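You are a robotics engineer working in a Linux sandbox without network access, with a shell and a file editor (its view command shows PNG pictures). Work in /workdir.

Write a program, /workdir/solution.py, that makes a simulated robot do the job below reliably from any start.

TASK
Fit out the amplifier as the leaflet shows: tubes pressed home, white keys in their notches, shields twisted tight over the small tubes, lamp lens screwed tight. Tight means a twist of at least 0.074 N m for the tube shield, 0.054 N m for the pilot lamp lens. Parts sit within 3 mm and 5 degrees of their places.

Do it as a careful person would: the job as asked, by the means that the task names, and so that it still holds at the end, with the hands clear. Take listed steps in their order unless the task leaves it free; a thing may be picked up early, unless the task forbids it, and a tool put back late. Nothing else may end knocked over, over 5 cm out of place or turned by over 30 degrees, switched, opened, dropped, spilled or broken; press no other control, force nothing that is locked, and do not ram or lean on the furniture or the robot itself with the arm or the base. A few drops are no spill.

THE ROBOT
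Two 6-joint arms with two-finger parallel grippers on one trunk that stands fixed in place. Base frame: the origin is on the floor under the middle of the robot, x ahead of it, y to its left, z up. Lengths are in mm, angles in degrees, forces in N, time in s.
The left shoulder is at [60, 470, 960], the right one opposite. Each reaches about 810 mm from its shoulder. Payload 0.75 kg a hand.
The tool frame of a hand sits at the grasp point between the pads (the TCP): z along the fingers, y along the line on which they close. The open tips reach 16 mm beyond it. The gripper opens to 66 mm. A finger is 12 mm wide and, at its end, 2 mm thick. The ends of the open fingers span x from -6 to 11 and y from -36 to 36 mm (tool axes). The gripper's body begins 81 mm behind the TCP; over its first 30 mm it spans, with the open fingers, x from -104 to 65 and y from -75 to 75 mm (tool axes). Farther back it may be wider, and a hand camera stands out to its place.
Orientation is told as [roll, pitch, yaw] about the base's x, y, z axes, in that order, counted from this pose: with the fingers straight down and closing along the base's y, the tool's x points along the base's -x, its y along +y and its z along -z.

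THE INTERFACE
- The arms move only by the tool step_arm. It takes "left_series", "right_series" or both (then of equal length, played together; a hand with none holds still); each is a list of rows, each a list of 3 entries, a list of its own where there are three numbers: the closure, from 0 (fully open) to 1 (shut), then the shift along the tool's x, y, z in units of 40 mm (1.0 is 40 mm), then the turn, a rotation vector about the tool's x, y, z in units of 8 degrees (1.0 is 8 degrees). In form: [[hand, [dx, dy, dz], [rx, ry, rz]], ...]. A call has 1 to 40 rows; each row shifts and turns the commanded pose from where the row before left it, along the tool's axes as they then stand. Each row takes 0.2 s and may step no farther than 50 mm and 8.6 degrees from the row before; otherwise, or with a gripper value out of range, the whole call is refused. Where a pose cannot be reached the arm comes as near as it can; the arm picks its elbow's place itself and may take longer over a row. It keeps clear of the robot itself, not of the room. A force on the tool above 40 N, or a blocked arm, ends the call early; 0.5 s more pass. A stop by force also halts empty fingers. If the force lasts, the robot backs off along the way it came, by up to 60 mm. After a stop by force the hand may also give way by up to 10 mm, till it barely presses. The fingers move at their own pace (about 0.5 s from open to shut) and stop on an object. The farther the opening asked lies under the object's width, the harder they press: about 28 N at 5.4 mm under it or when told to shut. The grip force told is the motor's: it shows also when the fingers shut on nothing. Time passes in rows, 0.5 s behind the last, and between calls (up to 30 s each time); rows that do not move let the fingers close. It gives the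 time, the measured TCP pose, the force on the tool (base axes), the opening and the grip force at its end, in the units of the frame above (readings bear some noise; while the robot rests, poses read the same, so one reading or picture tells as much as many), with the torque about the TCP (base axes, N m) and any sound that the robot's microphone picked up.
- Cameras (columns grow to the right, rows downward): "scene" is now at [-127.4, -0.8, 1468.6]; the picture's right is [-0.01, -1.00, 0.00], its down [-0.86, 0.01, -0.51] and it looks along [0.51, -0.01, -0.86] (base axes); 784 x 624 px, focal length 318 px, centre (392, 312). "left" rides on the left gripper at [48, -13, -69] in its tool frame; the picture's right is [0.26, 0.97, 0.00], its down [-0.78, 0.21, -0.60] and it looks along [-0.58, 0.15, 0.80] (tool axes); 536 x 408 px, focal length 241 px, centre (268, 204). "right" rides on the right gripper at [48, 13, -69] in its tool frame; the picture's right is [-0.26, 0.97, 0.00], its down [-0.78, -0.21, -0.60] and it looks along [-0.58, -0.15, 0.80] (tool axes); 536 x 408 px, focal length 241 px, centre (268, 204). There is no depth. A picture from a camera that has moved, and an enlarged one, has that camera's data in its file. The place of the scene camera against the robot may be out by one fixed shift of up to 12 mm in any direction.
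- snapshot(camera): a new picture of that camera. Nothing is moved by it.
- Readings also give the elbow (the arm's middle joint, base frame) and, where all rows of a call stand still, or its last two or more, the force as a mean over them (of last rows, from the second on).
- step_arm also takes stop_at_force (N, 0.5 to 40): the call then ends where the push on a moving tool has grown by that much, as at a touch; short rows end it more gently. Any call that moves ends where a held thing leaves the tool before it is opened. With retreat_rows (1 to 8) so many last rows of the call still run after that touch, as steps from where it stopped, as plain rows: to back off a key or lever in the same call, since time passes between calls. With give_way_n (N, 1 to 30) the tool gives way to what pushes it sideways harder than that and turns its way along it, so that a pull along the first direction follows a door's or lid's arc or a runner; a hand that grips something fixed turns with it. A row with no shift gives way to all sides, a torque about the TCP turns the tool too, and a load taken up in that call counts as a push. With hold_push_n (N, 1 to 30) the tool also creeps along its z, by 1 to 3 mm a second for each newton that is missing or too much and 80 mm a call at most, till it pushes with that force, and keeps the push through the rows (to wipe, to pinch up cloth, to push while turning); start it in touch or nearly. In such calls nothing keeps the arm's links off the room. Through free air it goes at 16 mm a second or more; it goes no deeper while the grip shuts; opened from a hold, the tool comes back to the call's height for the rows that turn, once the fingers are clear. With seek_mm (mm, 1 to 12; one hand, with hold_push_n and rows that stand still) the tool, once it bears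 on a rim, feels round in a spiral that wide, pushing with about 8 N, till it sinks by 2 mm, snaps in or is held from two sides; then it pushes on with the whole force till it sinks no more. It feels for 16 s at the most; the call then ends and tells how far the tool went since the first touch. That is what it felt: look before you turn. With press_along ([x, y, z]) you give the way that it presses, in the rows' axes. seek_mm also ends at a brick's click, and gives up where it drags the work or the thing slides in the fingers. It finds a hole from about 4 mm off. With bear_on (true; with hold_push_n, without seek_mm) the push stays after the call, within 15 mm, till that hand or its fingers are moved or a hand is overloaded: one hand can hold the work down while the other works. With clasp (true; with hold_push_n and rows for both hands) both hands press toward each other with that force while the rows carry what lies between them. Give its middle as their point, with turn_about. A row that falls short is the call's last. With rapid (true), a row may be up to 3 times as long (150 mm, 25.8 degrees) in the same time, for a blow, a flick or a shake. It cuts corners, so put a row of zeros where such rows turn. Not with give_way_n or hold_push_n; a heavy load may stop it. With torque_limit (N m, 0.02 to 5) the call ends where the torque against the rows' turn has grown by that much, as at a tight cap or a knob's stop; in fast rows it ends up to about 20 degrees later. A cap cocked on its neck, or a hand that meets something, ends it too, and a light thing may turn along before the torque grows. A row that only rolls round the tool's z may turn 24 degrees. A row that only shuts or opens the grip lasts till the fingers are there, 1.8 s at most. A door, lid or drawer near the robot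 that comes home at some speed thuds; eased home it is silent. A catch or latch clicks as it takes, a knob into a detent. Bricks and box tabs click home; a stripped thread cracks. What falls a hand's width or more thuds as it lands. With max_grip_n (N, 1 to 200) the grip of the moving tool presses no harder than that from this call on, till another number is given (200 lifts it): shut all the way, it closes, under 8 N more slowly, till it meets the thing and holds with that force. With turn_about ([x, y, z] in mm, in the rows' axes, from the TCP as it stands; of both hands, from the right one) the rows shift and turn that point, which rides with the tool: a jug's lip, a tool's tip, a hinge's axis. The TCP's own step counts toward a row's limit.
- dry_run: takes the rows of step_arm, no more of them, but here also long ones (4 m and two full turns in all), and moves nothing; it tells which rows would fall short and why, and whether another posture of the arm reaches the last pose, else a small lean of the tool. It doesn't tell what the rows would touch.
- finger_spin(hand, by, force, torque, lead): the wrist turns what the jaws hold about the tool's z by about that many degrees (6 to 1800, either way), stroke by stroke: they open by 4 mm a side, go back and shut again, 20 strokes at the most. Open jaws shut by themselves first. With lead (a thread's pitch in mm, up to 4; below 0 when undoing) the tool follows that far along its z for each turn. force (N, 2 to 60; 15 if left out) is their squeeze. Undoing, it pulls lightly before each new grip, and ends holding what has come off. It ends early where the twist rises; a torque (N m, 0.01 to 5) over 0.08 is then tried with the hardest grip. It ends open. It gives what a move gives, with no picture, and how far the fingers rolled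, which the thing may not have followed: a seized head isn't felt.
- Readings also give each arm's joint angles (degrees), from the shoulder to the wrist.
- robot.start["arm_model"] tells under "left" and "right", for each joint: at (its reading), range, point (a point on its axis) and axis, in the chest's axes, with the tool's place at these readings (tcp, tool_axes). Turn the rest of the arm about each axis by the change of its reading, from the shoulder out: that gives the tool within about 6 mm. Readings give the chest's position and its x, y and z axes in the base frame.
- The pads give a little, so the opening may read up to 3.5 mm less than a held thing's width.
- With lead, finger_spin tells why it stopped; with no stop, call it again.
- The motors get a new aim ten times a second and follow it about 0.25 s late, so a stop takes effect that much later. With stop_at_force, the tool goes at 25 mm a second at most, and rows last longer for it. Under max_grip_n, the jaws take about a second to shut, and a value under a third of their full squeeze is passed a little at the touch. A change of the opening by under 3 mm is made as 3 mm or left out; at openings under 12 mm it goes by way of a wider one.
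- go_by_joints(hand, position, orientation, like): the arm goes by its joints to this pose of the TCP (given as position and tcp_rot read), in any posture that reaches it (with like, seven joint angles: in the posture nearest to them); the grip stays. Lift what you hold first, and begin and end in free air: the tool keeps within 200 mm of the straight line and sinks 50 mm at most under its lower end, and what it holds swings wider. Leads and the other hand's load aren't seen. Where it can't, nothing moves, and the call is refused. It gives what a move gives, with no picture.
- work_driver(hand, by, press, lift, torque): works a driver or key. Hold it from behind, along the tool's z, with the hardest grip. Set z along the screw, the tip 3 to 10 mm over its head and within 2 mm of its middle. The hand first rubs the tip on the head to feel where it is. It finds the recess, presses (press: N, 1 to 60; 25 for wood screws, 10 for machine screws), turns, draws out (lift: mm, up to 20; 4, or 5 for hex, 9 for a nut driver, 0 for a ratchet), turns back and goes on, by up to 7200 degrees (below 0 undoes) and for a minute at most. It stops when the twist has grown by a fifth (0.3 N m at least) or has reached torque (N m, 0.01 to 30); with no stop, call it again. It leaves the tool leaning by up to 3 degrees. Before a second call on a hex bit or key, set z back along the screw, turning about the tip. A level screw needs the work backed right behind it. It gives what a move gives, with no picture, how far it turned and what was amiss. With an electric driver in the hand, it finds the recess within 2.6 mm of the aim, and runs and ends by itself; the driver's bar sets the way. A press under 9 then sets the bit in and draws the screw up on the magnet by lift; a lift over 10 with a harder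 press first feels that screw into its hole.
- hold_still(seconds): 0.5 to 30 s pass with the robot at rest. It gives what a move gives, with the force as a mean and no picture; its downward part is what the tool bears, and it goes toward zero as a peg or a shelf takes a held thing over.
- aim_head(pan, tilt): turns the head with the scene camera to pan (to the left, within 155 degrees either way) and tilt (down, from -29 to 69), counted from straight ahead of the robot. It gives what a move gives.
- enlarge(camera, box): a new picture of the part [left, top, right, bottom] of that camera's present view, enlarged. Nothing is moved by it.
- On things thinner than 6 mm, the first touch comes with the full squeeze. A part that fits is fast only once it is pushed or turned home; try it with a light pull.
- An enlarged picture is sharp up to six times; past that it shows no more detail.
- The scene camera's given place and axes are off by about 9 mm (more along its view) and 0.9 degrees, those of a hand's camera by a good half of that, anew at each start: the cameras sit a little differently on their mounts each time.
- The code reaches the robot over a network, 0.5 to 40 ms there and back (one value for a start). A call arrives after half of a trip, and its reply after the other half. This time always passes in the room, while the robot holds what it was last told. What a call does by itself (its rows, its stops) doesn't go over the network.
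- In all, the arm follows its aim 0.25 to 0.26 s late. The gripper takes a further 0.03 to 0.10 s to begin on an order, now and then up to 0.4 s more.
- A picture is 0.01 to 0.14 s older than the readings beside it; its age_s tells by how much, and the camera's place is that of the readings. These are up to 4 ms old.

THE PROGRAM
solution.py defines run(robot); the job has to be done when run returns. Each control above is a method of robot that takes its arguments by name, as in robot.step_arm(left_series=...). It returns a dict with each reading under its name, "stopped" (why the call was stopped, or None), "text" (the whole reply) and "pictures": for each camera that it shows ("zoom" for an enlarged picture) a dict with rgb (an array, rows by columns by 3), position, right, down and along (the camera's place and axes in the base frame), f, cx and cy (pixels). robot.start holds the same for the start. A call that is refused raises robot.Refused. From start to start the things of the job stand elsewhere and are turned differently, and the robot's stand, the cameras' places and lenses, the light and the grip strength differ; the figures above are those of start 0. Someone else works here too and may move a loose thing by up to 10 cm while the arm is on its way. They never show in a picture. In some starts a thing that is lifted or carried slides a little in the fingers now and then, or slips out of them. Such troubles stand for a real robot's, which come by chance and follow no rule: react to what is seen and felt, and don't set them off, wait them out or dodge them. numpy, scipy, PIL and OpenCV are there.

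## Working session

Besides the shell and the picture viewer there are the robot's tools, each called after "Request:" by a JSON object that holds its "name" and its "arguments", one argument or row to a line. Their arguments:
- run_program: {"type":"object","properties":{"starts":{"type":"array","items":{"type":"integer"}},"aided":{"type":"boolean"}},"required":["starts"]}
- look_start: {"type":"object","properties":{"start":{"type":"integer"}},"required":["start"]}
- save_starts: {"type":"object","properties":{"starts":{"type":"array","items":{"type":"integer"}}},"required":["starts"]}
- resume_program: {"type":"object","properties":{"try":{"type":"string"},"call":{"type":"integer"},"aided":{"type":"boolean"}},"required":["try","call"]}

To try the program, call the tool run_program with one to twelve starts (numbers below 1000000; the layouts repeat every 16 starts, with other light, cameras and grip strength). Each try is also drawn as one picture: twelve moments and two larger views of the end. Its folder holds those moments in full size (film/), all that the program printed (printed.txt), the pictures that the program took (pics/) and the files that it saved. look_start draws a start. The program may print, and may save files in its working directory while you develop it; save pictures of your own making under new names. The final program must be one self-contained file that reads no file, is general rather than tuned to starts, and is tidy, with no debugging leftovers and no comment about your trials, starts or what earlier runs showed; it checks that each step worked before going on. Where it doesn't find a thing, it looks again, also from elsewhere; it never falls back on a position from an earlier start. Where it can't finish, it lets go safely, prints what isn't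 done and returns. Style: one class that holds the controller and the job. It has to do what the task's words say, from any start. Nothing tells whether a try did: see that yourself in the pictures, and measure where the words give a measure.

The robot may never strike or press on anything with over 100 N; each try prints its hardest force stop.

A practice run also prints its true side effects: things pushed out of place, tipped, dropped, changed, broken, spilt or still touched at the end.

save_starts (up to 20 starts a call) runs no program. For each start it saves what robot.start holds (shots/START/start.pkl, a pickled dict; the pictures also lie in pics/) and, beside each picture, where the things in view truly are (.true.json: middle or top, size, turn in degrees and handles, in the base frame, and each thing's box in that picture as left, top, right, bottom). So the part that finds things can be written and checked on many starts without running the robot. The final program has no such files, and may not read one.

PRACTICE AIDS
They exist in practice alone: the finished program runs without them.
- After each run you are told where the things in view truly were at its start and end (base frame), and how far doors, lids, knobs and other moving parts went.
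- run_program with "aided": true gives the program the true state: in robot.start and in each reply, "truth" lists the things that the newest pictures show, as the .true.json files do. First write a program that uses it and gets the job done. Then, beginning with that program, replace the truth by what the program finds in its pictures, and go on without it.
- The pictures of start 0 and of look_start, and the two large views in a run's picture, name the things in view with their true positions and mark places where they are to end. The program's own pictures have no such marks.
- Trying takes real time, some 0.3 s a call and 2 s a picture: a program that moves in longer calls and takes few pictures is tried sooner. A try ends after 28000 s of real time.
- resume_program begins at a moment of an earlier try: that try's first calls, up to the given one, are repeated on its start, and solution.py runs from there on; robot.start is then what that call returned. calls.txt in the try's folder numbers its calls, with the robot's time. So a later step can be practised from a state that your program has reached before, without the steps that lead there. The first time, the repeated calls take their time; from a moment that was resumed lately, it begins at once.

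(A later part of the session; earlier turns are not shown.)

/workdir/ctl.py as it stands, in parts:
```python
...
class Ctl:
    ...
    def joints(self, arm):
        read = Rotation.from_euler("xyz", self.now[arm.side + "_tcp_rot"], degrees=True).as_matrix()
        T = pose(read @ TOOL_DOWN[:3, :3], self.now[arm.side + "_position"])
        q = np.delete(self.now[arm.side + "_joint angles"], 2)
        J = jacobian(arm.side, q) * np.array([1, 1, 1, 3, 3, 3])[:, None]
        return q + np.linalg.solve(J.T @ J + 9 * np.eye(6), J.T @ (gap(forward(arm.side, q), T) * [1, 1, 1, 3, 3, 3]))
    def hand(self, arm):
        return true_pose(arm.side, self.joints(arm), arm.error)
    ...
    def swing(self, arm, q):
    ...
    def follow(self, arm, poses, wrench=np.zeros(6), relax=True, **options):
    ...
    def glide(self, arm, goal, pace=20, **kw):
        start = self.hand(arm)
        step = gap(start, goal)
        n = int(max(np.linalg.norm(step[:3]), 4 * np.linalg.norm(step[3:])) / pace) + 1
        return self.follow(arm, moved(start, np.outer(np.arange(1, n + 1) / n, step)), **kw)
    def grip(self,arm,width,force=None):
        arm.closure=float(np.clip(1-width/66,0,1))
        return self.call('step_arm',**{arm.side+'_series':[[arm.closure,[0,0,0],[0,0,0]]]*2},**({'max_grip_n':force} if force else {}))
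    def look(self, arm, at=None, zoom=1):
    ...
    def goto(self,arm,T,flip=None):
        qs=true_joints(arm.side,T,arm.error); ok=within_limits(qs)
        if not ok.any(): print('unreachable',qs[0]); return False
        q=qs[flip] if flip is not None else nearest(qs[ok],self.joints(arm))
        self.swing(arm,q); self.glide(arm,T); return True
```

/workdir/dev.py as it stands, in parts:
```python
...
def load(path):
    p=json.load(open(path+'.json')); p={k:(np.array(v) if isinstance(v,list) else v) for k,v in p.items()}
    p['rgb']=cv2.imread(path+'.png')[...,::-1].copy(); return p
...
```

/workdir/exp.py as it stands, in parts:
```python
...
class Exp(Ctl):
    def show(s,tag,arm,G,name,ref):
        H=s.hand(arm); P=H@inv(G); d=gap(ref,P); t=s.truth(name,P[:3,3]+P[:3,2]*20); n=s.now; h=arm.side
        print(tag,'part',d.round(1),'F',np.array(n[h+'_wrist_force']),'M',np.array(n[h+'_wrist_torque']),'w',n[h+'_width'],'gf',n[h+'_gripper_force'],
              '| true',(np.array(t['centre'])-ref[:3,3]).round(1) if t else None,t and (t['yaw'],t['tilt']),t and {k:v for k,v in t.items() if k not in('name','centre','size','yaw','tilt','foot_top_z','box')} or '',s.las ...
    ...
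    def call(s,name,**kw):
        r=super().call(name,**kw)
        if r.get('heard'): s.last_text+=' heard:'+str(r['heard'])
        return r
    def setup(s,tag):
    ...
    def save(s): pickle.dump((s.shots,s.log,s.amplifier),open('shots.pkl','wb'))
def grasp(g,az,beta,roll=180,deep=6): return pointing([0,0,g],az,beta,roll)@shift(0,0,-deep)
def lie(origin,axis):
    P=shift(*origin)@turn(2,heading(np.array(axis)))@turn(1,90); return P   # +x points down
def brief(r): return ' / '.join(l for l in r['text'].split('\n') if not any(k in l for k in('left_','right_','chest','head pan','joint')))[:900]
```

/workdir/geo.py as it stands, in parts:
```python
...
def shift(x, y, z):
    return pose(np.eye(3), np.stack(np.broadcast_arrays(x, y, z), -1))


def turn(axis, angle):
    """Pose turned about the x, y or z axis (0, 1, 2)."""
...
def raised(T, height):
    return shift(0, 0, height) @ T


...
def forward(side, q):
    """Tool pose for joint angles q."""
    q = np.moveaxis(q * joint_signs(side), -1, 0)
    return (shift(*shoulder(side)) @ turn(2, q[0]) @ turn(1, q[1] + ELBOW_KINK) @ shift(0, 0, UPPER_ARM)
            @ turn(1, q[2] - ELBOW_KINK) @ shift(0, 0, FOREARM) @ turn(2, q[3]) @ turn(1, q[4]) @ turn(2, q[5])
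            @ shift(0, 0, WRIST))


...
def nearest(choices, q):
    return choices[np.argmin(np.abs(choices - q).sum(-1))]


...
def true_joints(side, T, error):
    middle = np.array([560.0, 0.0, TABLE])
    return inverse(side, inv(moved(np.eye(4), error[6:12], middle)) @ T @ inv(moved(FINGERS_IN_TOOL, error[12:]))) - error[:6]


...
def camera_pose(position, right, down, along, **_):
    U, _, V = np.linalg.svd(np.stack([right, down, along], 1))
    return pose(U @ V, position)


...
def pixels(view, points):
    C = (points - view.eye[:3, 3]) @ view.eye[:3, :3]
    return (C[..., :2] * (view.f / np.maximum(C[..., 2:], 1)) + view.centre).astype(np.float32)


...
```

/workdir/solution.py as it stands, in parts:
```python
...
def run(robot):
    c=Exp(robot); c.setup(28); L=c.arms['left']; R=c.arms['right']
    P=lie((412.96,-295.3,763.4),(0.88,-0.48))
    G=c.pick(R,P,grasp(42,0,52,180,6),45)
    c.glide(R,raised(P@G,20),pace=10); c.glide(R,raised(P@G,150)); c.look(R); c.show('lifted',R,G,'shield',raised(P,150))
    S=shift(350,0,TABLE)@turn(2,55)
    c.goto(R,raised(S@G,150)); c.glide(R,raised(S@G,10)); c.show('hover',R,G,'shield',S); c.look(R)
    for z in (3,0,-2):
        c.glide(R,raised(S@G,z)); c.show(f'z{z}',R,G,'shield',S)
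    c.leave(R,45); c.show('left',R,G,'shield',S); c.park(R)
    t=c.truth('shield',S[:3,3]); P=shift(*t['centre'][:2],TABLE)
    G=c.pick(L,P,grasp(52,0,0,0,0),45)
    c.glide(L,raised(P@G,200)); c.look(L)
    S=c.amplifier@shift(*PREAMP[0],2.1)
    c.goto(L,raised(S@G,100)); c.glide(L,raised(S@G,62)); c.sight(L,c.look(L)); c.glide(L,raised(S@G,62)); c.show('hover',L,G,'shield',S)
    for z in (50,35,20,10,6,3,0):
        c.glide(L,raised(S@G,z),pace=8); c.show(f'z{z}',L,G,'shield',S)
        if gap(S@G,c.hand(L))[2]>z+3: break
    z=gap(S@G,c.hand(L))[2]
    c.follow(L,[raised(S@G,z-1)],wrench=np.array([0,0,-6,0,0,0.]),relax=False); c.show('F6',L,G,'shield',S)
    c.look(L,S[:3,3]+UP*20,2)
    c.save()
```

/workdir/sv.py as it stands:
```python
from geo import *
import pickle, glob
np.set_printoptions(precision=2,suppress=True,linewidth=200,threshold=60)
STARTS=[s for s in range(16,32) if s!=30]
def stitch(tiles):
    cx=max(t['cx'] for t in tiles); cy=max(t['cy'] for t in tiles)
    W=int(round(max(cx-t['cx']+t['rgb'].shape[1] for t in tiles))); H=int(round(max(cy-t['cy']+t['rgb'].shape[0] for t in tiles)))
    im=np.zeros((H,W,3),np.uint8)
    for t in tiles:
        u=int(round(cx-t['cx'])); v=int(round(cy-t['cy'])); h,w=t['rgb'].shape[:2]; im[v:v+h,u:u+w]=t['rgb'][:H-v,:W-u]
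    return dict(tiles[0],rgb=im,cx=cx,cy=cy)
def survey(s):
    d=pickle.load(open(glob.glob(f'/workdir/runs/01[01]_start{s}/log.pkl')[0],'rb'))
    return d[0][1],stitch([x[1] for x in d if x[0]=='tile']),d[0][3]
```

Request:
{"name": "resume_program", "arguments": {
  "try": "015_start28",
  "call": 180,
  "aided": true
}}

```text
start 28: the program crashed; ended at 181 s after 18 calls; force stops 0; side effects: amp shield0 is still touched; picture: runs/018_start28/film.png
truly, at the start (base frame, mm): amplifier chassis middle [530.0, -10.0, 801.0], turned -92.0 degrees; power tube middle [465.0, 422.0, 755.0], turned -90.0 degrees; power tube middle [529.0, 303.0, 793.0], turned -143.0 degrees; rectifier tube middle [530.0, 231.0, 787.0], turned -63.0 degrees; small glass tube middle [468.0, 370.0, 779.0], turned -88.0 degrees; small glass tube middle [470.0, 300.0, 779.0], turned -88.0 degrees; small glass tube middle [472.0, 230.0, 779.0], turned -88.0 degrees; tube shield middle [439.0, -310.0, 763.0], turned 60.0 degrees; tube shield middle [515.0, -384.0, 763.0], turned 73.0 degrees; tube shield middle [495.0, -269.0, 763.0], turned -170.0 degrees; pilot lamp lens middle [431.0, -239.0, 749.0], turned -132.0 degrees; tube holder middle [502.0, 301.0, 749.0], turned -88.0 degrees; shield board middle [496.0, -324.0, 744.0], turned -102.0 degrees
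truly, at the end (base frame, mm): amplifier chassis middle [530.0, -10.0, 801.0], turned -92.0 degrees; power tube middle [465.0, 422.0, 755.0], turned -90.0 degrees; small glass tube middle [489.0, -34.0, 824.0], turned -111.0 degrees; tube shield middle [486.0, -223.0, 861.0], turned 159.0 degrees; tube shield middle [515.0, -381.0, 763.0], turned 79.0 degrees; tube shield middle [486.0, -271.0, 763.0], turned -168.0 degrees; pilot lamp lens middle [431.0, -239.0, 749.0], turned -132.0 degrees; shield board middle [496.0, -324.0, 744.0], turned -102.0 degrees; yellow patch lead middle [641.0, -360.0, 748.0]; black cable mat middle [680.0, -385.0, 742.0], turned -90.0 degrees; green patch lead middle [719.0, -360.0, 748.0]; yellow plug middle [621.0, -466.0, 751.0], turned 0.0 degrees; yellow plug middle [661.0, -466.0, 751.0], turned 0.0 degrees; amplifier leaflet middle [766.0, -8.0, 873.0], turned -94.0 degrees; green plug middle [699.0, -466.0, 751.0], turned 0.0 degrees; green plug middle [739.0, -466.0, 751.0], turned 0.0 degrees
picked 25.4 33.1 [-0.13 -1.04 -1.28 -0.05  0.08 -0.04]
lifted part [ 0.2 -0.5 -1.   0.1 -0.1  0.1] F [ 0.5  0.5 -0.7] M [-0.03 -0.1  -0.03] w 25.4 gf 32.8 | true [ 26.  -15.7  -2.4] (62.0, 90)  
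Traceback (most recent call last):
  File "solution.py", line 10, in run
    c.goto(R,raised(S@G,150)); c.glide(R,raised(S@G,10)); c.show('hover',R,G,'shield',S); c.look(R)
    ~~~~~~^^^^^^^^^^^^^^^^^^^
  File "/workdir/ctl.py", line 136, in goto
    self.swing(arm,q); self.glide(arm,T); return True
    ~~~~~~~~~~^^^^^^^
  File "/workdir/ctl.py", line 38, in swing
    return self.swing(arm,q-play(arm.side, q)[0])
           ~~~~~~~~~~^^^^^^^^^^^^^^^^^^^^^^^^^^^^
  File "/workdir/ctl.py", line 39, in swing
    r=self.call("go_by_joints", hand=arm.side, position=T[:3, 3].tolist(), orientation=rpy.tolist(), like=np.insert(q, 2, 0).tolist())
  File "/workdir/exp.py", line 10, in call
    r=super().call(name,**kw)
  File "/workdir/ctl.py", line 18, in call
    reply = getattr(self.robot, name)(**arguments)
Refused: it found no way there; nothing moved
```

```bash
cd /workdir && tail -6 runs/018_start28/calls.txt | cut -c1-300; python - <<'EOF'
from exp import *
arms,amp=pickle.load(open('tmp/cal28.pkl','rb')); R=arms['right']
P=lie((412.96,-295.3,763.4),(0.88,-0.48)); G=grasp(42,0,52,180,6); S=shift(350,0,TABLE)@turn(2,55)
a=true_joints('right',raised(P@G,150),R.error); b=true_joints('right',raised(S@G,150),R.error); print(a,b,sep='\n')
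for t in np.linspace(0,1,9): print(t, forward('right',a[0]+(b[0]-a[0])*t)[:3,3])
EOF
```

```text
192 174.9 s step_arm
193 176.4 s step_arm
194 178.7 s step_arm
195 178.8 s snapshot
196 178.8 s snapshot
197 180.6 s go_by_joints
[[   9.46   34.83   73.47   26.77  101.44 -144.01]
 [   9.46   34.83   73.47 -153.23 -102.54   35.99]]
[[  58.66   15.91  109.73  -55.07    3.71 -120.26]
 [  58.66   15.91  109.73  124.93   -4.81   59.74]]
0.0 [ 452.86 -315.17  924.33]
0.125 [ 457.25 -299.99  895.75]
0.25 [ 466.56 -284.7   878.22]
0.375 [ 478.17 -262.49  872.46]
0.5 [ 486.47 -228.51  877.21]
0.625 [ 484.01 -181.48  889.63]
0.75 [ 463.39 -124.54  905.96]
0.875 [419.35 -65.03 922.23]
1.0 [350.65 -13.13 935.07]
```

```bash
cd /workdir && sed -i "s/c.setup(28); L=c.arms\['left'\]; R=c.arms\['right'\]/c.setup(28); L=c.arms['left']; R=c.arms['right']; c.park(L)/; s/turn(2,55)/turn(2,15)/" solution.py && head -8 solution.py
```

```text
import sys
sys.path.insert(0,'/workdir')
from exp import *
def run(robot):
    c=Exp(robot); c.setup(28); L=c.arms['left']; R=c.arms['right']; c.park(L)
    P=lie((412.96,-295.3,763.4),(0.88,-0.48))
    G=c.pick(R,P,grasp(42,0,52,180,6),45)
    c.glide(R,raised(P@G,20),pace=10); c.glide(R,raised(P@G,150)); c.look(R); c.show('lifted',R,G,'shield',raised(P,150))
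```

Request:
{"name": "resume_program", "arguments": {
  "try": "015_start28",
  "call": 180,
  "aided": true
}}

```text
start 28: the program ran to its end; ended at 224 s after 60 calls; force stops 0; side effects: amp shield0 is still touched; picture: runs/019_start28/film.png
truly, at the start (base frame, mm): amplifier chassis middle [530.0, -10.0, 801.0], turned -92.0 degrees; power tube middle [465.0, 422.0, 755.0], turned -90.0 degrees; power tube middle [529.0, 303.0, 793.0], turned -143.0 degrees; rectifier tube middle [530.0, 231.0, 787.0], turned -63.0 degrees; small glass tube middle [468.0, 370.0, 779.0], turned -88.0 degrees; small glass tube middle [470.0, 300.0, 779.0], turned -88.0 degrees; small glass tube middle [472.0, 230.0, 779.0], turned -88.0 degrees; tube shield middle [439.0, -310.0, 763.0], turned 60.0 degrees; tube shield middle [515.0, -384.0, 763.0], turned 73.0 degrees; tube shield middle [495.0, -269.0, 763.0], turned -170.0 degrees; pilot lamp lens middle [431.0, -239.0, 749.0], turned -132.0 degrees; tube holder middle [502.0, 301.0, 749.0], turned -88.0 degrees; shield board middle [496.0, -324.0, 744.0], turned -102.0 degrees
truly, at the end (base frame, mm): amplifier chassis middle [530.0, -10.0, 801.0], turned -92.0 degrees; power tube middle [465.0, 422.0, 755.0], turned -90.0 degrees; power tube middle [529.0, 303.0, 793.0], turned -143.0 degrees; rectifier tube middle [530.0, 231.0, 787.0], turned -63.0 degrees; small glass tube middle [489.0, -34.0, 824.0], turned -111.0 degrees; small glass tube middle [491.0, 36.0, 824.0], turned -104.0 degrees; small glass tube middle [494.0, 106.0, 824.0], turned -95.0 degrees; tube shield middle [493.0, 107.0, 871.0], turned -167.0 degrees; tube shield middle [515.0, -381.0, 762.0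], turned 79.0 degrees; tube shield middle [492.0, -269.0, 763.0], turned -168.0 degrees; pilot lamp lens middle [431.0, -239.0, 749.0], turned -132.0 degrees; tube holder middle [502.0, 301.0, 749.0], turned -88.0 degrees; amplifier leaflet middle [766.0, -8.0, 873.0], turned -94.0 degrees; red patch lead middle [642.0, 330.0, 748.0]; grey cable mat middle [680.0, 355.0, 742.0], turned -90.0 degrees; blue patch lead middle [719.0, 330.0, 748.0]
picked 26.0 33.8 [-0.01 -0.8  -0.93 -0.04  0.03 -0.04]
lifted part [ 0.1 -0.6 -1.1 -0.1 -0.   0. ] F [-0.3  0.2 -0.4] M [-0.02 -0.04 -0.03] w 26.0 gf 32.7 | true [ 26.  -15.7  -1.4] (81.0, 90)  
hover part [-0.   2.6 10.9  0.5  0.1 -0.1] F [ 1.9  1.  -0.7] M [0.07 0.1  0.12] w 26.0 gf 32.5 | true [ 0.  1. 40.] (-165.0, 1)  
z3 part [ 0.1 -0.3  2.8 -0.2  0.1 -0.3] F [-0.8 -3.8  1. ] M [-0.03 -0.07  0.03] w 26.0 gf 33.0 | true [ 0. -1. 32.] (-166.0, 0)  
z0 part [-0.   2.   1.4  0.3  0.   0.1] F [-0.8 -1.1 -0.2] M [-0.02 -0.03  0.01] w 26.0 gf 32.9 | true [ 0.  1. 30.] (-165.0, 1)  
z-2 part [ 0.7  1.6  1.   0.4 -0.2 -0.1] F [ 0.1 -0.9  0.3] M [-0.02  0.04  0.  ] w 26.0 gf 33.2 | true [ 1.  0. 30.] (-166.0, 1)  
left part [-8.2 -0.  78.5  0.4  0.  -0.2] F [-0.4  1.  -0.5] M [-0.02 -0.11 -0.05] w 44.9 gf 0.1 | true [ 1.  1. 30.] (-166.0, 0)  
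picked 25.4 33.0 [-1.15  0.31 -2.35  0.29  0.11  0.03]
unreachable [ 39.95  54.26  24.46  -1.26 103.06  39.71]
  sight left [ 0.41 -0.06  0.44  0.12  0.05 -0.04] 0.43 371
hover part [-0.   0.4 61.2 -0.  -0.1 -0.1] F [-5.8  4.8 -3. ] M [-0.07 -0.14  0.  ] w 25.4 gf 33.1 | true [-1.   0.7 87.9] (-167.0, 0)  
z50 part [ 0.7 -0.6 54.1 -0.1 -0.3 -0. ] F [-8.   5.9 -2.2] M [-0.1  -0.11  0.  ] w 25.4 gf 32.9 | true [-0.  -0.3 80.9] (-167.0, 0)  
F6 part [-1.1  0.5 47.3  0.3  0.6 -0. ] F [-4.7  3.5  0.1] M [-0.01 -0.08  0.05] w 25.4 gf 33.2 | true [-1.   0.7 73.9] (-167.0, 0)
```

```bash
cd /workdir && cat >> exp.py <<'EOF'
def keep(c,name,*more): pickle.dump((c.arms,c.amplifier,more),open(f'/workdir/tmp/state_{name}.pkl','wb'))
def restore(c,name):
    c.arms,c.amplifier,more=pickle.load(open(f'/workdir/tmp/state_{name}.pkl','rb')); return more
EOF
cat > solution.py <<'EOF'
import sys
sys.path.insert(0,'/workdir')
from exp import *
def run(robot):
    c=Exp(robot); c.setup(28); L=c.arms['left']; R=c.arms['right']
    G=raised(grasp(52,0,0,0,0),-2.35-1)
    S=c.amplifier@shift(*PREAMP[0],2.1)
    for z in (40,30,20,12,8,4,0):
        c.glide(L,raised(S@G,z),pace=8); c.show(f'z{z}',L,G,'shield',S)
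        if gap(S@G,c.hand(L))[2]>z+5: break
    z=gap(S@G,c.hand(L))[2]
    c.follow(L,[raised(S@G,z-1)],wrench=np.array([0,0,-6,0,0,0.]),relax=False); c.show('F6',L,G,'shield',S)
    c.look(L,S[:3,3]+UP*20,2)
    keep(c,'a',G,S); print('calls so far: see calls.txt')
    for i in range(4):
        r=c.call('finger_spin',hand='left',by=90,force=10,torque=0.08,lead=2); print(brief(r)); c.show(f'spin{i}',L,G,'shield',S)
    c.look(L,S[:3,3]+UP*20,2)
    c.save()
EOF
tail -2 runs/019_start28/calls.txt
```

```text
239 223.8 s snapshot
240 223.8 s enlarge
```

Request:
{"name": "resume_program", "arguments": {
  "try": "019_start28",
  "call": 240,
  "aided": true
}}

```text
start 28: the program ran to its end; ended at 288 s after 29 calls; force stops 0; side effects: none; picture: runs/020_start28/film.png
truly, at the start (base frame, mm): amplifier chassis middle [530.0, -10.0, 801.0], turned -92.0 degrees; power tube middle [465.0, 422.0, 755.0], turned -90.0 degrees; power tube middle [529.0, 303.0, 793.0], turned -143.0 degrees; rectifier tube middle [530.0, 231.0, 787.0], turned -63.0 degrees; small glass tube middle [468.0, 370.0, 779.0], turned -88.0 degrees; small glass tube middle [470.0, 300.0, 779.0], turned -88.0 degrees; small glass tube middle [472.0, 230.0, 779.0], turned -88.0 degrees; tube shield middle [439.0, -310.0, 763.0], turned 60.0 degrees; tube shield middle [515.0, -384.0, 763.0], turned 73.0 degrees; tube shield middle [495.0, -269.0, 763.0], turned -170.0 degrees; pilot lamp lens middle [431.0, -239.0, 749.0], turned -132.0 degrees; tube holder middle [502.0, 301.0, 749.0], turned -88.0 degrees; shield board middle [496.0, -324.0, 744.0], turned -102.0 degrees
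truly, at the end (base frame, mm): amplifier chassis middle [530.0, -10.0, 801.0], turned -92.0 degrees; power tube middle [465.0, 422.0, 755.0], turned -90.0 degrees; power tube middle [529.0, 303.0, 793.0], turned -143.0 degrees; rectifier tube middle [530.0, 231.0, 787.0], turned -63.0 degrees; small glass tube middle [489.0, -34.0, 824.0], turned -111.0 degrees; small glass tube middle [491.0, 36.0, 824.0], turned -104.0 degrees; small glass tube middle [494.0, 106.0, 824.0], turned -95.0 degrees; tube shield middle [494.0, 106.0, 827.0], turned 89.0 degrees; tube shield middle [515.0, -381.0, 762.0], turned 79.0 degrees; tube shield middle [492.0, -269.0, 763.0], turned -168.0 degrees; pilot lamp lens middle [431.0, -239.0, 749.0], turned -132.0 degrees; tube holder middle [502.0, 301.0, 749.0], turned -88.0 degrees; red patch lead middle [642.0, 330.0, 748.0]; amplifier leaflet middle [766.0, -8.0, 873.0], turned -94.0 degrees; grey cable mat middle [680.0, 355.0, 742.0], turned -90.0 degrees; blue patch lead middle [719.0, 330.0, 748.0]
z40 part [ 0.5 -0.2 36.4  0.   0.1  0.1] F [ 7.4 -6.3  0.9] M [0.07 0.18 0.01] w 25.4 gf 32.9 | true [ 1.  -0.3 65.9] (-167.0, 0)  
z30 part [ 0.3 -1.  29.1 -0.  -0.2 -0.2] F [ 4.7 -4.3 -0.3] M [ 0.02 -0.01  0.  ] w 25.4 gf 33.4 | true [ 1.  -0.3 58.9] (-168.0, 0)  
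z20 part [-0.   0.9 18.9  0.1  0.1  0.1] F [ 3.7 -2.5  0.1] M [ 0.14  0.07 -0.03] w 25.4 gf 32.9 | true [ 1.   0.7 47.9] (-167.0, 0)  
z12 part [-0.1 -0.5 12.7 -0.  -0.  -0.1] F [-4.5  3.3 -0.8] M [-0.09 -0.09 -0.02] w 25.4 gf 32.6 | true [ 1.  -0.3 41.9] (-168.0, 0)  
z8 part [ 0.2 -1.1  9.3 -0.1 -0.1  0.1] F [-7.5  6.7 -1.3] M [-0.05 -0.07 -0.01] w 25.4 gf 32.7 | true [ 1.  -1.3 38.9] (-167.0, 0)  
z4 part [ 0.8 -1.5  7.2 -0.2 -0.3 -0. ] F [-2.8  2.4  0. ] M [-0.08 -0.16  0.02] w 25.4 gf 32.9 | true [ 1.  -1.3 36.9] (-167.0, 1)   heard:pop
z0 part [ 1.9 -1.9  6.9 -0.5 -0.5  0.1] F [ 2.2 -1.3  5.9] M [0.19 0.17 0.  ] w 25.4 gf 33.1 | true [ 2.  -1.3 36.9] (-167.0, 2)  
F6 part [ 1.1 -1.5  7.  -0.3 -0.1 -0.2] F [-6.5  5.7  6.9] M [-0.15 -0.1   0.05] w 25.4 gf 33.0 | true [ 1.  -1.3 36.9] (-168.0, 1)   heard:snap
calls so far: see calls.txt
t: 242.5 / fingers rolled: 90.0 / strokes: 2
spin0 part [  0.1   3.6  -6.2  -0.2   0.7 -90.4] F [-3.9  1.7 -0.8] M [-0.09 -0.13  0.01] w 40.1 gf 0.1 | true [-0.  -0.3 29.9] (103.0, 0)  
t: 255.7 / fingers rolled: 13.0 / strokes: 2 / stopped: the twist at the wrist rose to the torque asked for
spin1 part [   1.5    3.2   -3.9   -0.8    1.  -129.4] F [-5.   4.7 -0.3] M [-0.08 -0.14 -0.01] w 40.9 gf 0.0 | true [-0.  -0.3 29.9] (93.0, 0)  
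t: 268.7 / fingers rolled: 0.0 / strokes: 2 / stopped: the twist at the wrist rose to the torque asked for
spin2 part [   3.7    1.4   -4.3   -1.1    0.8 -163.8] F [ 2.5 -1.7 -0.1] M [ 0.04  0.06 -0.01] w 40.9 gf 0.0 | true [-0.  -0.3 29.9] (90.0, 0)  
t: 288.4 / fingers rolled: 0.0 / strokes: 2 / stopped: the twist at the wrist rose to the torque asked for
spin3 part [  2.1   0.1  -7.5   1.6  -1.  164. ] F [ 4.2 -3.1  0.9] M [0.05 0.06 0.02] w 40.9 gf 0.1 | true [-0.  -0.3 29.9] (89.0, 0)
```

```bash
cd /workdir && cat > solution.py <<'EOF'
import sys
sys.path.insert(0,'/workdir')
from exp import *
def run(robot):
    c=Exp(robot); G,S=restore(c,'a'); L=c.arms['left']; R=c.arms['right']
    L.closure=0.3; c.swing(L,nearest(true_joints('left',raised(c.hand(L),25),L.error),c.joints(L)))
    c.grip(L,55); c.glide(L,shift(-60,40,50)@c.hand(L))
    G=grasp(45,0,45,180,6)
    c.goto(L,raised(S@turn(2,0)@G,60))
    for F in (4,7,12,20,200):
        c.glide(L,S@G); c.glide(L,S@G); c.grip(L,0,F); c.show(f'F{F}',L,G,'shield',S)
        for a in (-3,-6,-10,-15,-25):
            c.follow(L,[S@turn(2,a)@G],relax=False); c.show(f'  a{a}',L,G,'shield',S)
        c.grip(L,40)
    c.glide(L,raised(c.hand(L),60))
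    c.look(L,S[:3,3]+UP*20,2)
    c.save()
EOF
tail -2 runs/020_start28/calls.txt
```

```text
268 288.4 s snapshot
269 288.5 s enlarge
```

Request:
{"name": "resume_program", "arguments": {
  "try": "020_start28",
  "call": 269,
  "aided": true
}}

```text
start 28: the program ran to its end; ended at 357 s after 83 calls; force stops 0; side effects: none; picture: runs/021_start28/film.png
truly, at the start (base frame, mm): amplifier chassis middle [530.0, -10.0, 801.0], turned -92.0 degrees; power tube middle [465.0, 422.0, 755.0], turned -90.0 degrees; power tube middle [529.0, 303.0, 793.0], turned -143.0 degrees; rectifier tube middle [530.0, 231.0, 787.0], turned -63.0 degrees; small glass tube middle [468.0, 370.0, 779.0], turned -88.0 degrees; small glass tube middle [470.0, 300.0, 779.0], turned -88.0 degrees; small glass tube middle [472.0, 230.0, 779.0], turned -88.0 degrees; tube shield middle [439.0, -310.0, 763.0], turned 60.0 degrees; tube shield middle [515.0, -384.0, 763.0], turned 73.0 degrees; tube shield middle [495.0, -269.0, 763.0], turned -170.0 degrees; pilot lamp lens middle [431.0, -239.0, 749.0], turned -132.0 degrees; tube holder middle [502.0, 301.0, 749.0], turned -88.0 degrees; shield board middle [496.0, -324.0, 744.0], turned -102.0 degrees
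truly, at the end (base frame, mm): amplifier chassis middle [530.0, -10.0, 801.0], turned -92.0 degrees; power tube middle [465.0, 422.0, 755.0], turned -90.0 degrees; power tube middle [529.0, 303.0, 793.0], turned -143.0 degrees; rectifier tube middle [530.0, 231.0, 787.0], turned -63.0 degrees; small glass tube middle [489.0, -34.0, 824.0], turned -111.0 degrees; small glass tube middle [491.0, 36.0, 824.0], turned -104.0 degrees; small glass tube middle [494.0, 106.0, 824.0], turned -95.0 degrees; tube shield middle [494.0, 106.0, 827.0], turned 89.0 degrees; tube shield middle [515.0, -381.0, 762.0], turned 79.0 degrees; tube shield middle [492.0, -269.0, 763.0], turned -168.0 degrees; pilot lamp lens middle [431.0, -239.0, 749.0], turned -132.0 degrees; tube holder middle [502.0, 301.0, 749.0], turned -88.0 degrees; amplifier leaflet middle [766.0, -8.0, 873.0], turned -94.0 degrees; red patch lead middle [642.0, 330.0, 748.0]; grey cable mat middle [680.0, 355.0, 742.0], turned -90.0 degrees; red plug middle [621.0, 436.0, 751.0], turned 0.0 degrees
 7.6 | true [-0.  -0.3 29.9] (89.0, 0)  
F12 part [ 0.3 -0.3  0.7 -0.3  0.1  0.3] F [-0.5  0.7  0.8] M [0.1  0.09 0.02] w 26.7 gf 10.1 | true [-0.  -0.3 29.9] (89.0, 0)  
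  a-3 part [ 0.9 -0.5  0.4 -0.3  0.3 -2.6] F [ 2.4 -3.8  0.2] M [0.11 0.02 0.2 ] w 26.5 gf 9.8 | true [-0.  -0.3 29.9] (89.0, 0)  
  a-6 part [ 2.1 -0.5  0.6 -0.2 -0.1 -6.4] F [ 5.6 -7.6  1. ] M [ 0.14 -0.02  0.22] w 26.2 gf 9.5 | true [-0.  -0.3 29.9] (89.0, 0)  
  a-10 part [  2.2  -0.6   0.6  -0.1  -0.3 -10.1] F [ 5.9 -6.   0.8] M [ 0.12 -0.1   0.16] w 25.8 gf 10.2 | true [-0.  -0.3 29.9] (89.0, 0)  
  a-15 part [  2.1  -1.    0.5  -0.4   0.  -14.7] F [ 2.3 -3.5 -0.5] M [0.1  0.04 0.29] w 25.8 gf 10.4 | true [-0.  -0.3 29.9] (89.0, 0)  
  a-25 part [  0.9  -0.3   0.4  -0.2  -0.1 -24.9] F [ 1.4 -2.9 -0.8] M [ 0.14 -0.07  0.22] w 26.5 gf 11.6 | true [-0.  -0.3 29.9] (89.0, 0)  
F20 part [ 2.8 -0.3  1.5 -0.2 -0.2  0.3] F [1.1 0.9 0. ] M [-0.03 -0.09  0.  ] w 26.0 gf 18.7 | true [-0.  -0.3 29.9] (89.0, 0)  
  a-3 part [ 2.3 -0.3  1.4 -0.2 -0.2 -2.8] F [ 5.4 -6.  -2.6] M [ 0.08 -0.01  0.25] w 26.0 gf 19.6 | true [-0.  -0.3 29.9] (89.0, 0)  
  a-6 part [ 1.6 -0.5  1.6 -0.3 -0.1 -5.6] F [ 3.8 -5.9 -1.8] M [ 0.07 -0.02  0.25] w 26.0 gf 18.7 | true [-0.  -0.3 29.9] (89.0, 0)  
  a-10 part [  1.3  -0.5   1.6  -0.3   0.  -10.1] F [ 5.9 -6.9 -2.9] M [ 0.08 -0.03  0.2 ] w 25.8 gf 18.3 | true [-0.  -0.3 29.9] (89.0, 0)  
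  a-15 part [  0.9  -0.7   1.6  -0.6   0.  -14.8] F [ 5.9 -6.9 -3.4] M [ 0.1  -0.06  0.4 ] w 25.6 gf 17.1 | true [-0.  -0.3 29.9] (89.0, 0)  
  a-25 part [  0.2  -0.5   1.5  -0.6  -0.2 -24.4] F [ 1.9 -3.7 -0.6] M [ 0.11 -0.03  0.4 ] w 26.2 gf 19.3 | true [-0.  -0.3 29.9] (89.0, 0)  
F200 part [ 0.  -0.1  0.  -0.1  0.   0.2] F [ 0.   1.5 -0.1] M [ 0.05 -0.08 -0.04] w 26.0 gf 33.1 | true [-0.  -0.3 29.9] (89.0, 0)  
  a-3 part [ 0.7 -0.3 -0.2 -0.1 -0.1 -2.4] F [ 3.2 -4.9 -0.5] M [0.06 0.05 0.34] w 26.0 gf 32.7 | true [-0.  -0.3 29.9] (89.0, 0)  
  a-6 part [ 0.3 -0.2  0.1 -0.2 -0.1 -5.8] F [ 5.5 -6.5 -1.1] M [0.08 0.01 0.27] w 25.8 gf 32.9 | true [-0.  -0.3 29.9] (89.0, 0)  
  a-10 part [ 0.6 -0.4  0.1 -0.1  0.1 -9.6] F [ 4.8 -5.5 -1.4] M [0.13 0.   0.28] w 25.4 gf 33.0 | true [-0.  -0.3 29.9] (89.0, 0)  
  a-15 part [  0.8  -0.5   0.   -0.5  -0.1 -14.5] F [ 6.  -7.1 -2.6] M [0.19 0.01 0.5 ] w 25.2 gf 33.6 | true [-0.  -0.3 29.9] (89.0, 0)  
  a-25 part [  2.4  -1.5   0.2  -1.    0.1 -24.5] F [ 13.2 -13.   -6.3] M [ 0.05 -0.03  0.56] w 25.6 gf 33.1 | true [-0.  -0.3 29.9] (89.0, 0)
```

```bash
cd /workdir && head -12 runs/021_start28/printed.txt | cut -c1-170; ls runs/021_start28/pics | tail -3; ls runs/020_start28/pics | tail -30 | tr '\n' ' '
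```

```text
F4 part [ 2.2 -0.2  1.2 -0.2 -0.1  0.2] F [ 1.6 -0.1  0. ] M [ 0.08 -0.05  0.02] w 26.9 gf 4.0 | true [-0.  -0.3 29.9] (89.0, 0)  
  a-3 part [ 2.3 -0.4  0.3 -0.1  0.1 -2.8] F [ 4.7 -6.1 -2.3] M [0.1  0.   0.19] w 26.9 gf 4.0 | true [-0.  -0.3 29.9] (89.0, 0)  
  a-6 part [ 1.7 -0.4  0.3 -0.   0.  -5.9] F [ 4.7 -6.  -2.1] M [0.07 0.   0.19] w 26.7 gf 3.3 | true [-0.  -0.3 29.9] (89.0, 0)  
  a-10 part [ 1.1 -0.4  0.5 -0.2  0.1 -9.9] F [ 2.8 -4.7 -3.5] M [0.06 0.01 0.09] w 26.5 gf 2.9 | true [-0.  -0.3 29.9] (89.0, 0)  
  a-15 part [  0.9  -0.2   0.6  -0.    0.1 -14.7] F [ 3.6 -3.9 -1.7] M [ 0.08 -0.03  0.18] w 26.2 gf 1.5 | true [-0.  -0.3 29.9] (89.0, 0)  
  a-25 part [  0.6  -0.1   0.6   0.   -0.2 -25. ] F [ 3.6 -5.6 -1.7] M [ 0.03 -0.04  0.15] w 26.9 gf 4.0 | true [-0.  -0.3 29.9] (89.0, 0)  
F7 part [-0.1 -0.3 -0.4 -0.2  0.2  0.1] F [-0.8  0.5  0.3] M [0.04 0.04 0.04] w 26.9 gf 4.5 | true [-0.  -0.3 29.9] (89.0, 0)  
  a-3 part [ 1.2 -0.2 -1.1 -0.1 -0.1 -3. ] F [ 3.9 -5.2 -0.3] M [0.05 0.01 0.17] w 26.9 gf 4.5 | true [-0.  -0.3 29.9] (89.0, 0)  
  a-6 part [ 1.1 -0.2 -1.1 -0.   0.  -6.1] F [ 6.5 -5.5 -2.9] M [ 0.03 -0.04  0.05] w 26.2 gf 6.3 | true [-0.  -0.3 29.9] (89.0, 0)  
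  a-10 part [  0.8  -0.   -0.8   0.1  -0.  -10. ] F [ 3.6 -4.7 -1. ] M [0.13 0.   0.12] w 26.2 gf 5.7 | true [-0.  -0.3 29.9] (89.0, 0)  
  a-15 part [  1.   -0.   -0.7   0.1  -0.1 -15. ] F [ 4.  -6.  -1.8] M [ 0.05 -0.03  0.21] w 26.0 gf 5.1 | true [-0.  -0.3 29.9] (89.0, 0)  
  a-25 part [ -0.2  -0.1  -0.7  -0.3   0.  -24.6] F [ 4.  -5.9 -1.2] M [ 0.08 -0.05  0.24] w 26.7 gf 7.6 | true [-0.  -0.3 29.9] (89.0, 0)  
386_scene.png
389_zoom.json
389_zoom.png
277_scene.json 277_scene.png 279_scene.json 279_scene.png 281_scene.json 281_scene.png 283_scene.json 283_scene.png 285_scene.json 285_scene.png 287_scene.json 287_scene.png 289_scene.json 289_scene.png 291_scene.json 291_scene.png 292_left.json 292_left.png 293_zoom.json 293_zoom.png 295_scene.json 295_scene.png 298_scene.json 298_scene.png 300_scene.json 300_scene.png 303_scene.json 303_scene.png 304_zoom.json 304_zoom.png 
```

```bash
cd /workdir && python - <<'EOF'
from sv import *
S,things,amp=pickle.load(open('runs/014_start28/shots.pkl','rb'))
ims=[cv2.resize((255*(S[i]['pic']['rgb'][...,::-1]/255.)**.8).astype(np.uint8),(402,306),interpolation=cv2.INTER_AREA) for i in (1,11,16,20,22,24,26,36)]
_,p,_=survey(29); c=p['rgb'][:, :, ::-1]
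v=Bag(eye=camera_pose(**p),f=p['f'],centre=np.array([p['cx'],p['cy']])-.5); u=pixels(v,np.array([520,330,750.])).astype(int)
crop=c[u[1]-130:u[1]+130,u[0]-330:u[0]+340]; crop=cv2.resize((255*(crop/255.)**.8).astype(np.uint8),(1608,int(260*2.4)),interpolation=cv2.INTER_CUBIC)
cv2.imwrite('tmp/m.png',np.vstack([np.hstack(ims[:4]),np.hstack(ims[4:]),crop]))
EOF
```

```text
(no output)
```

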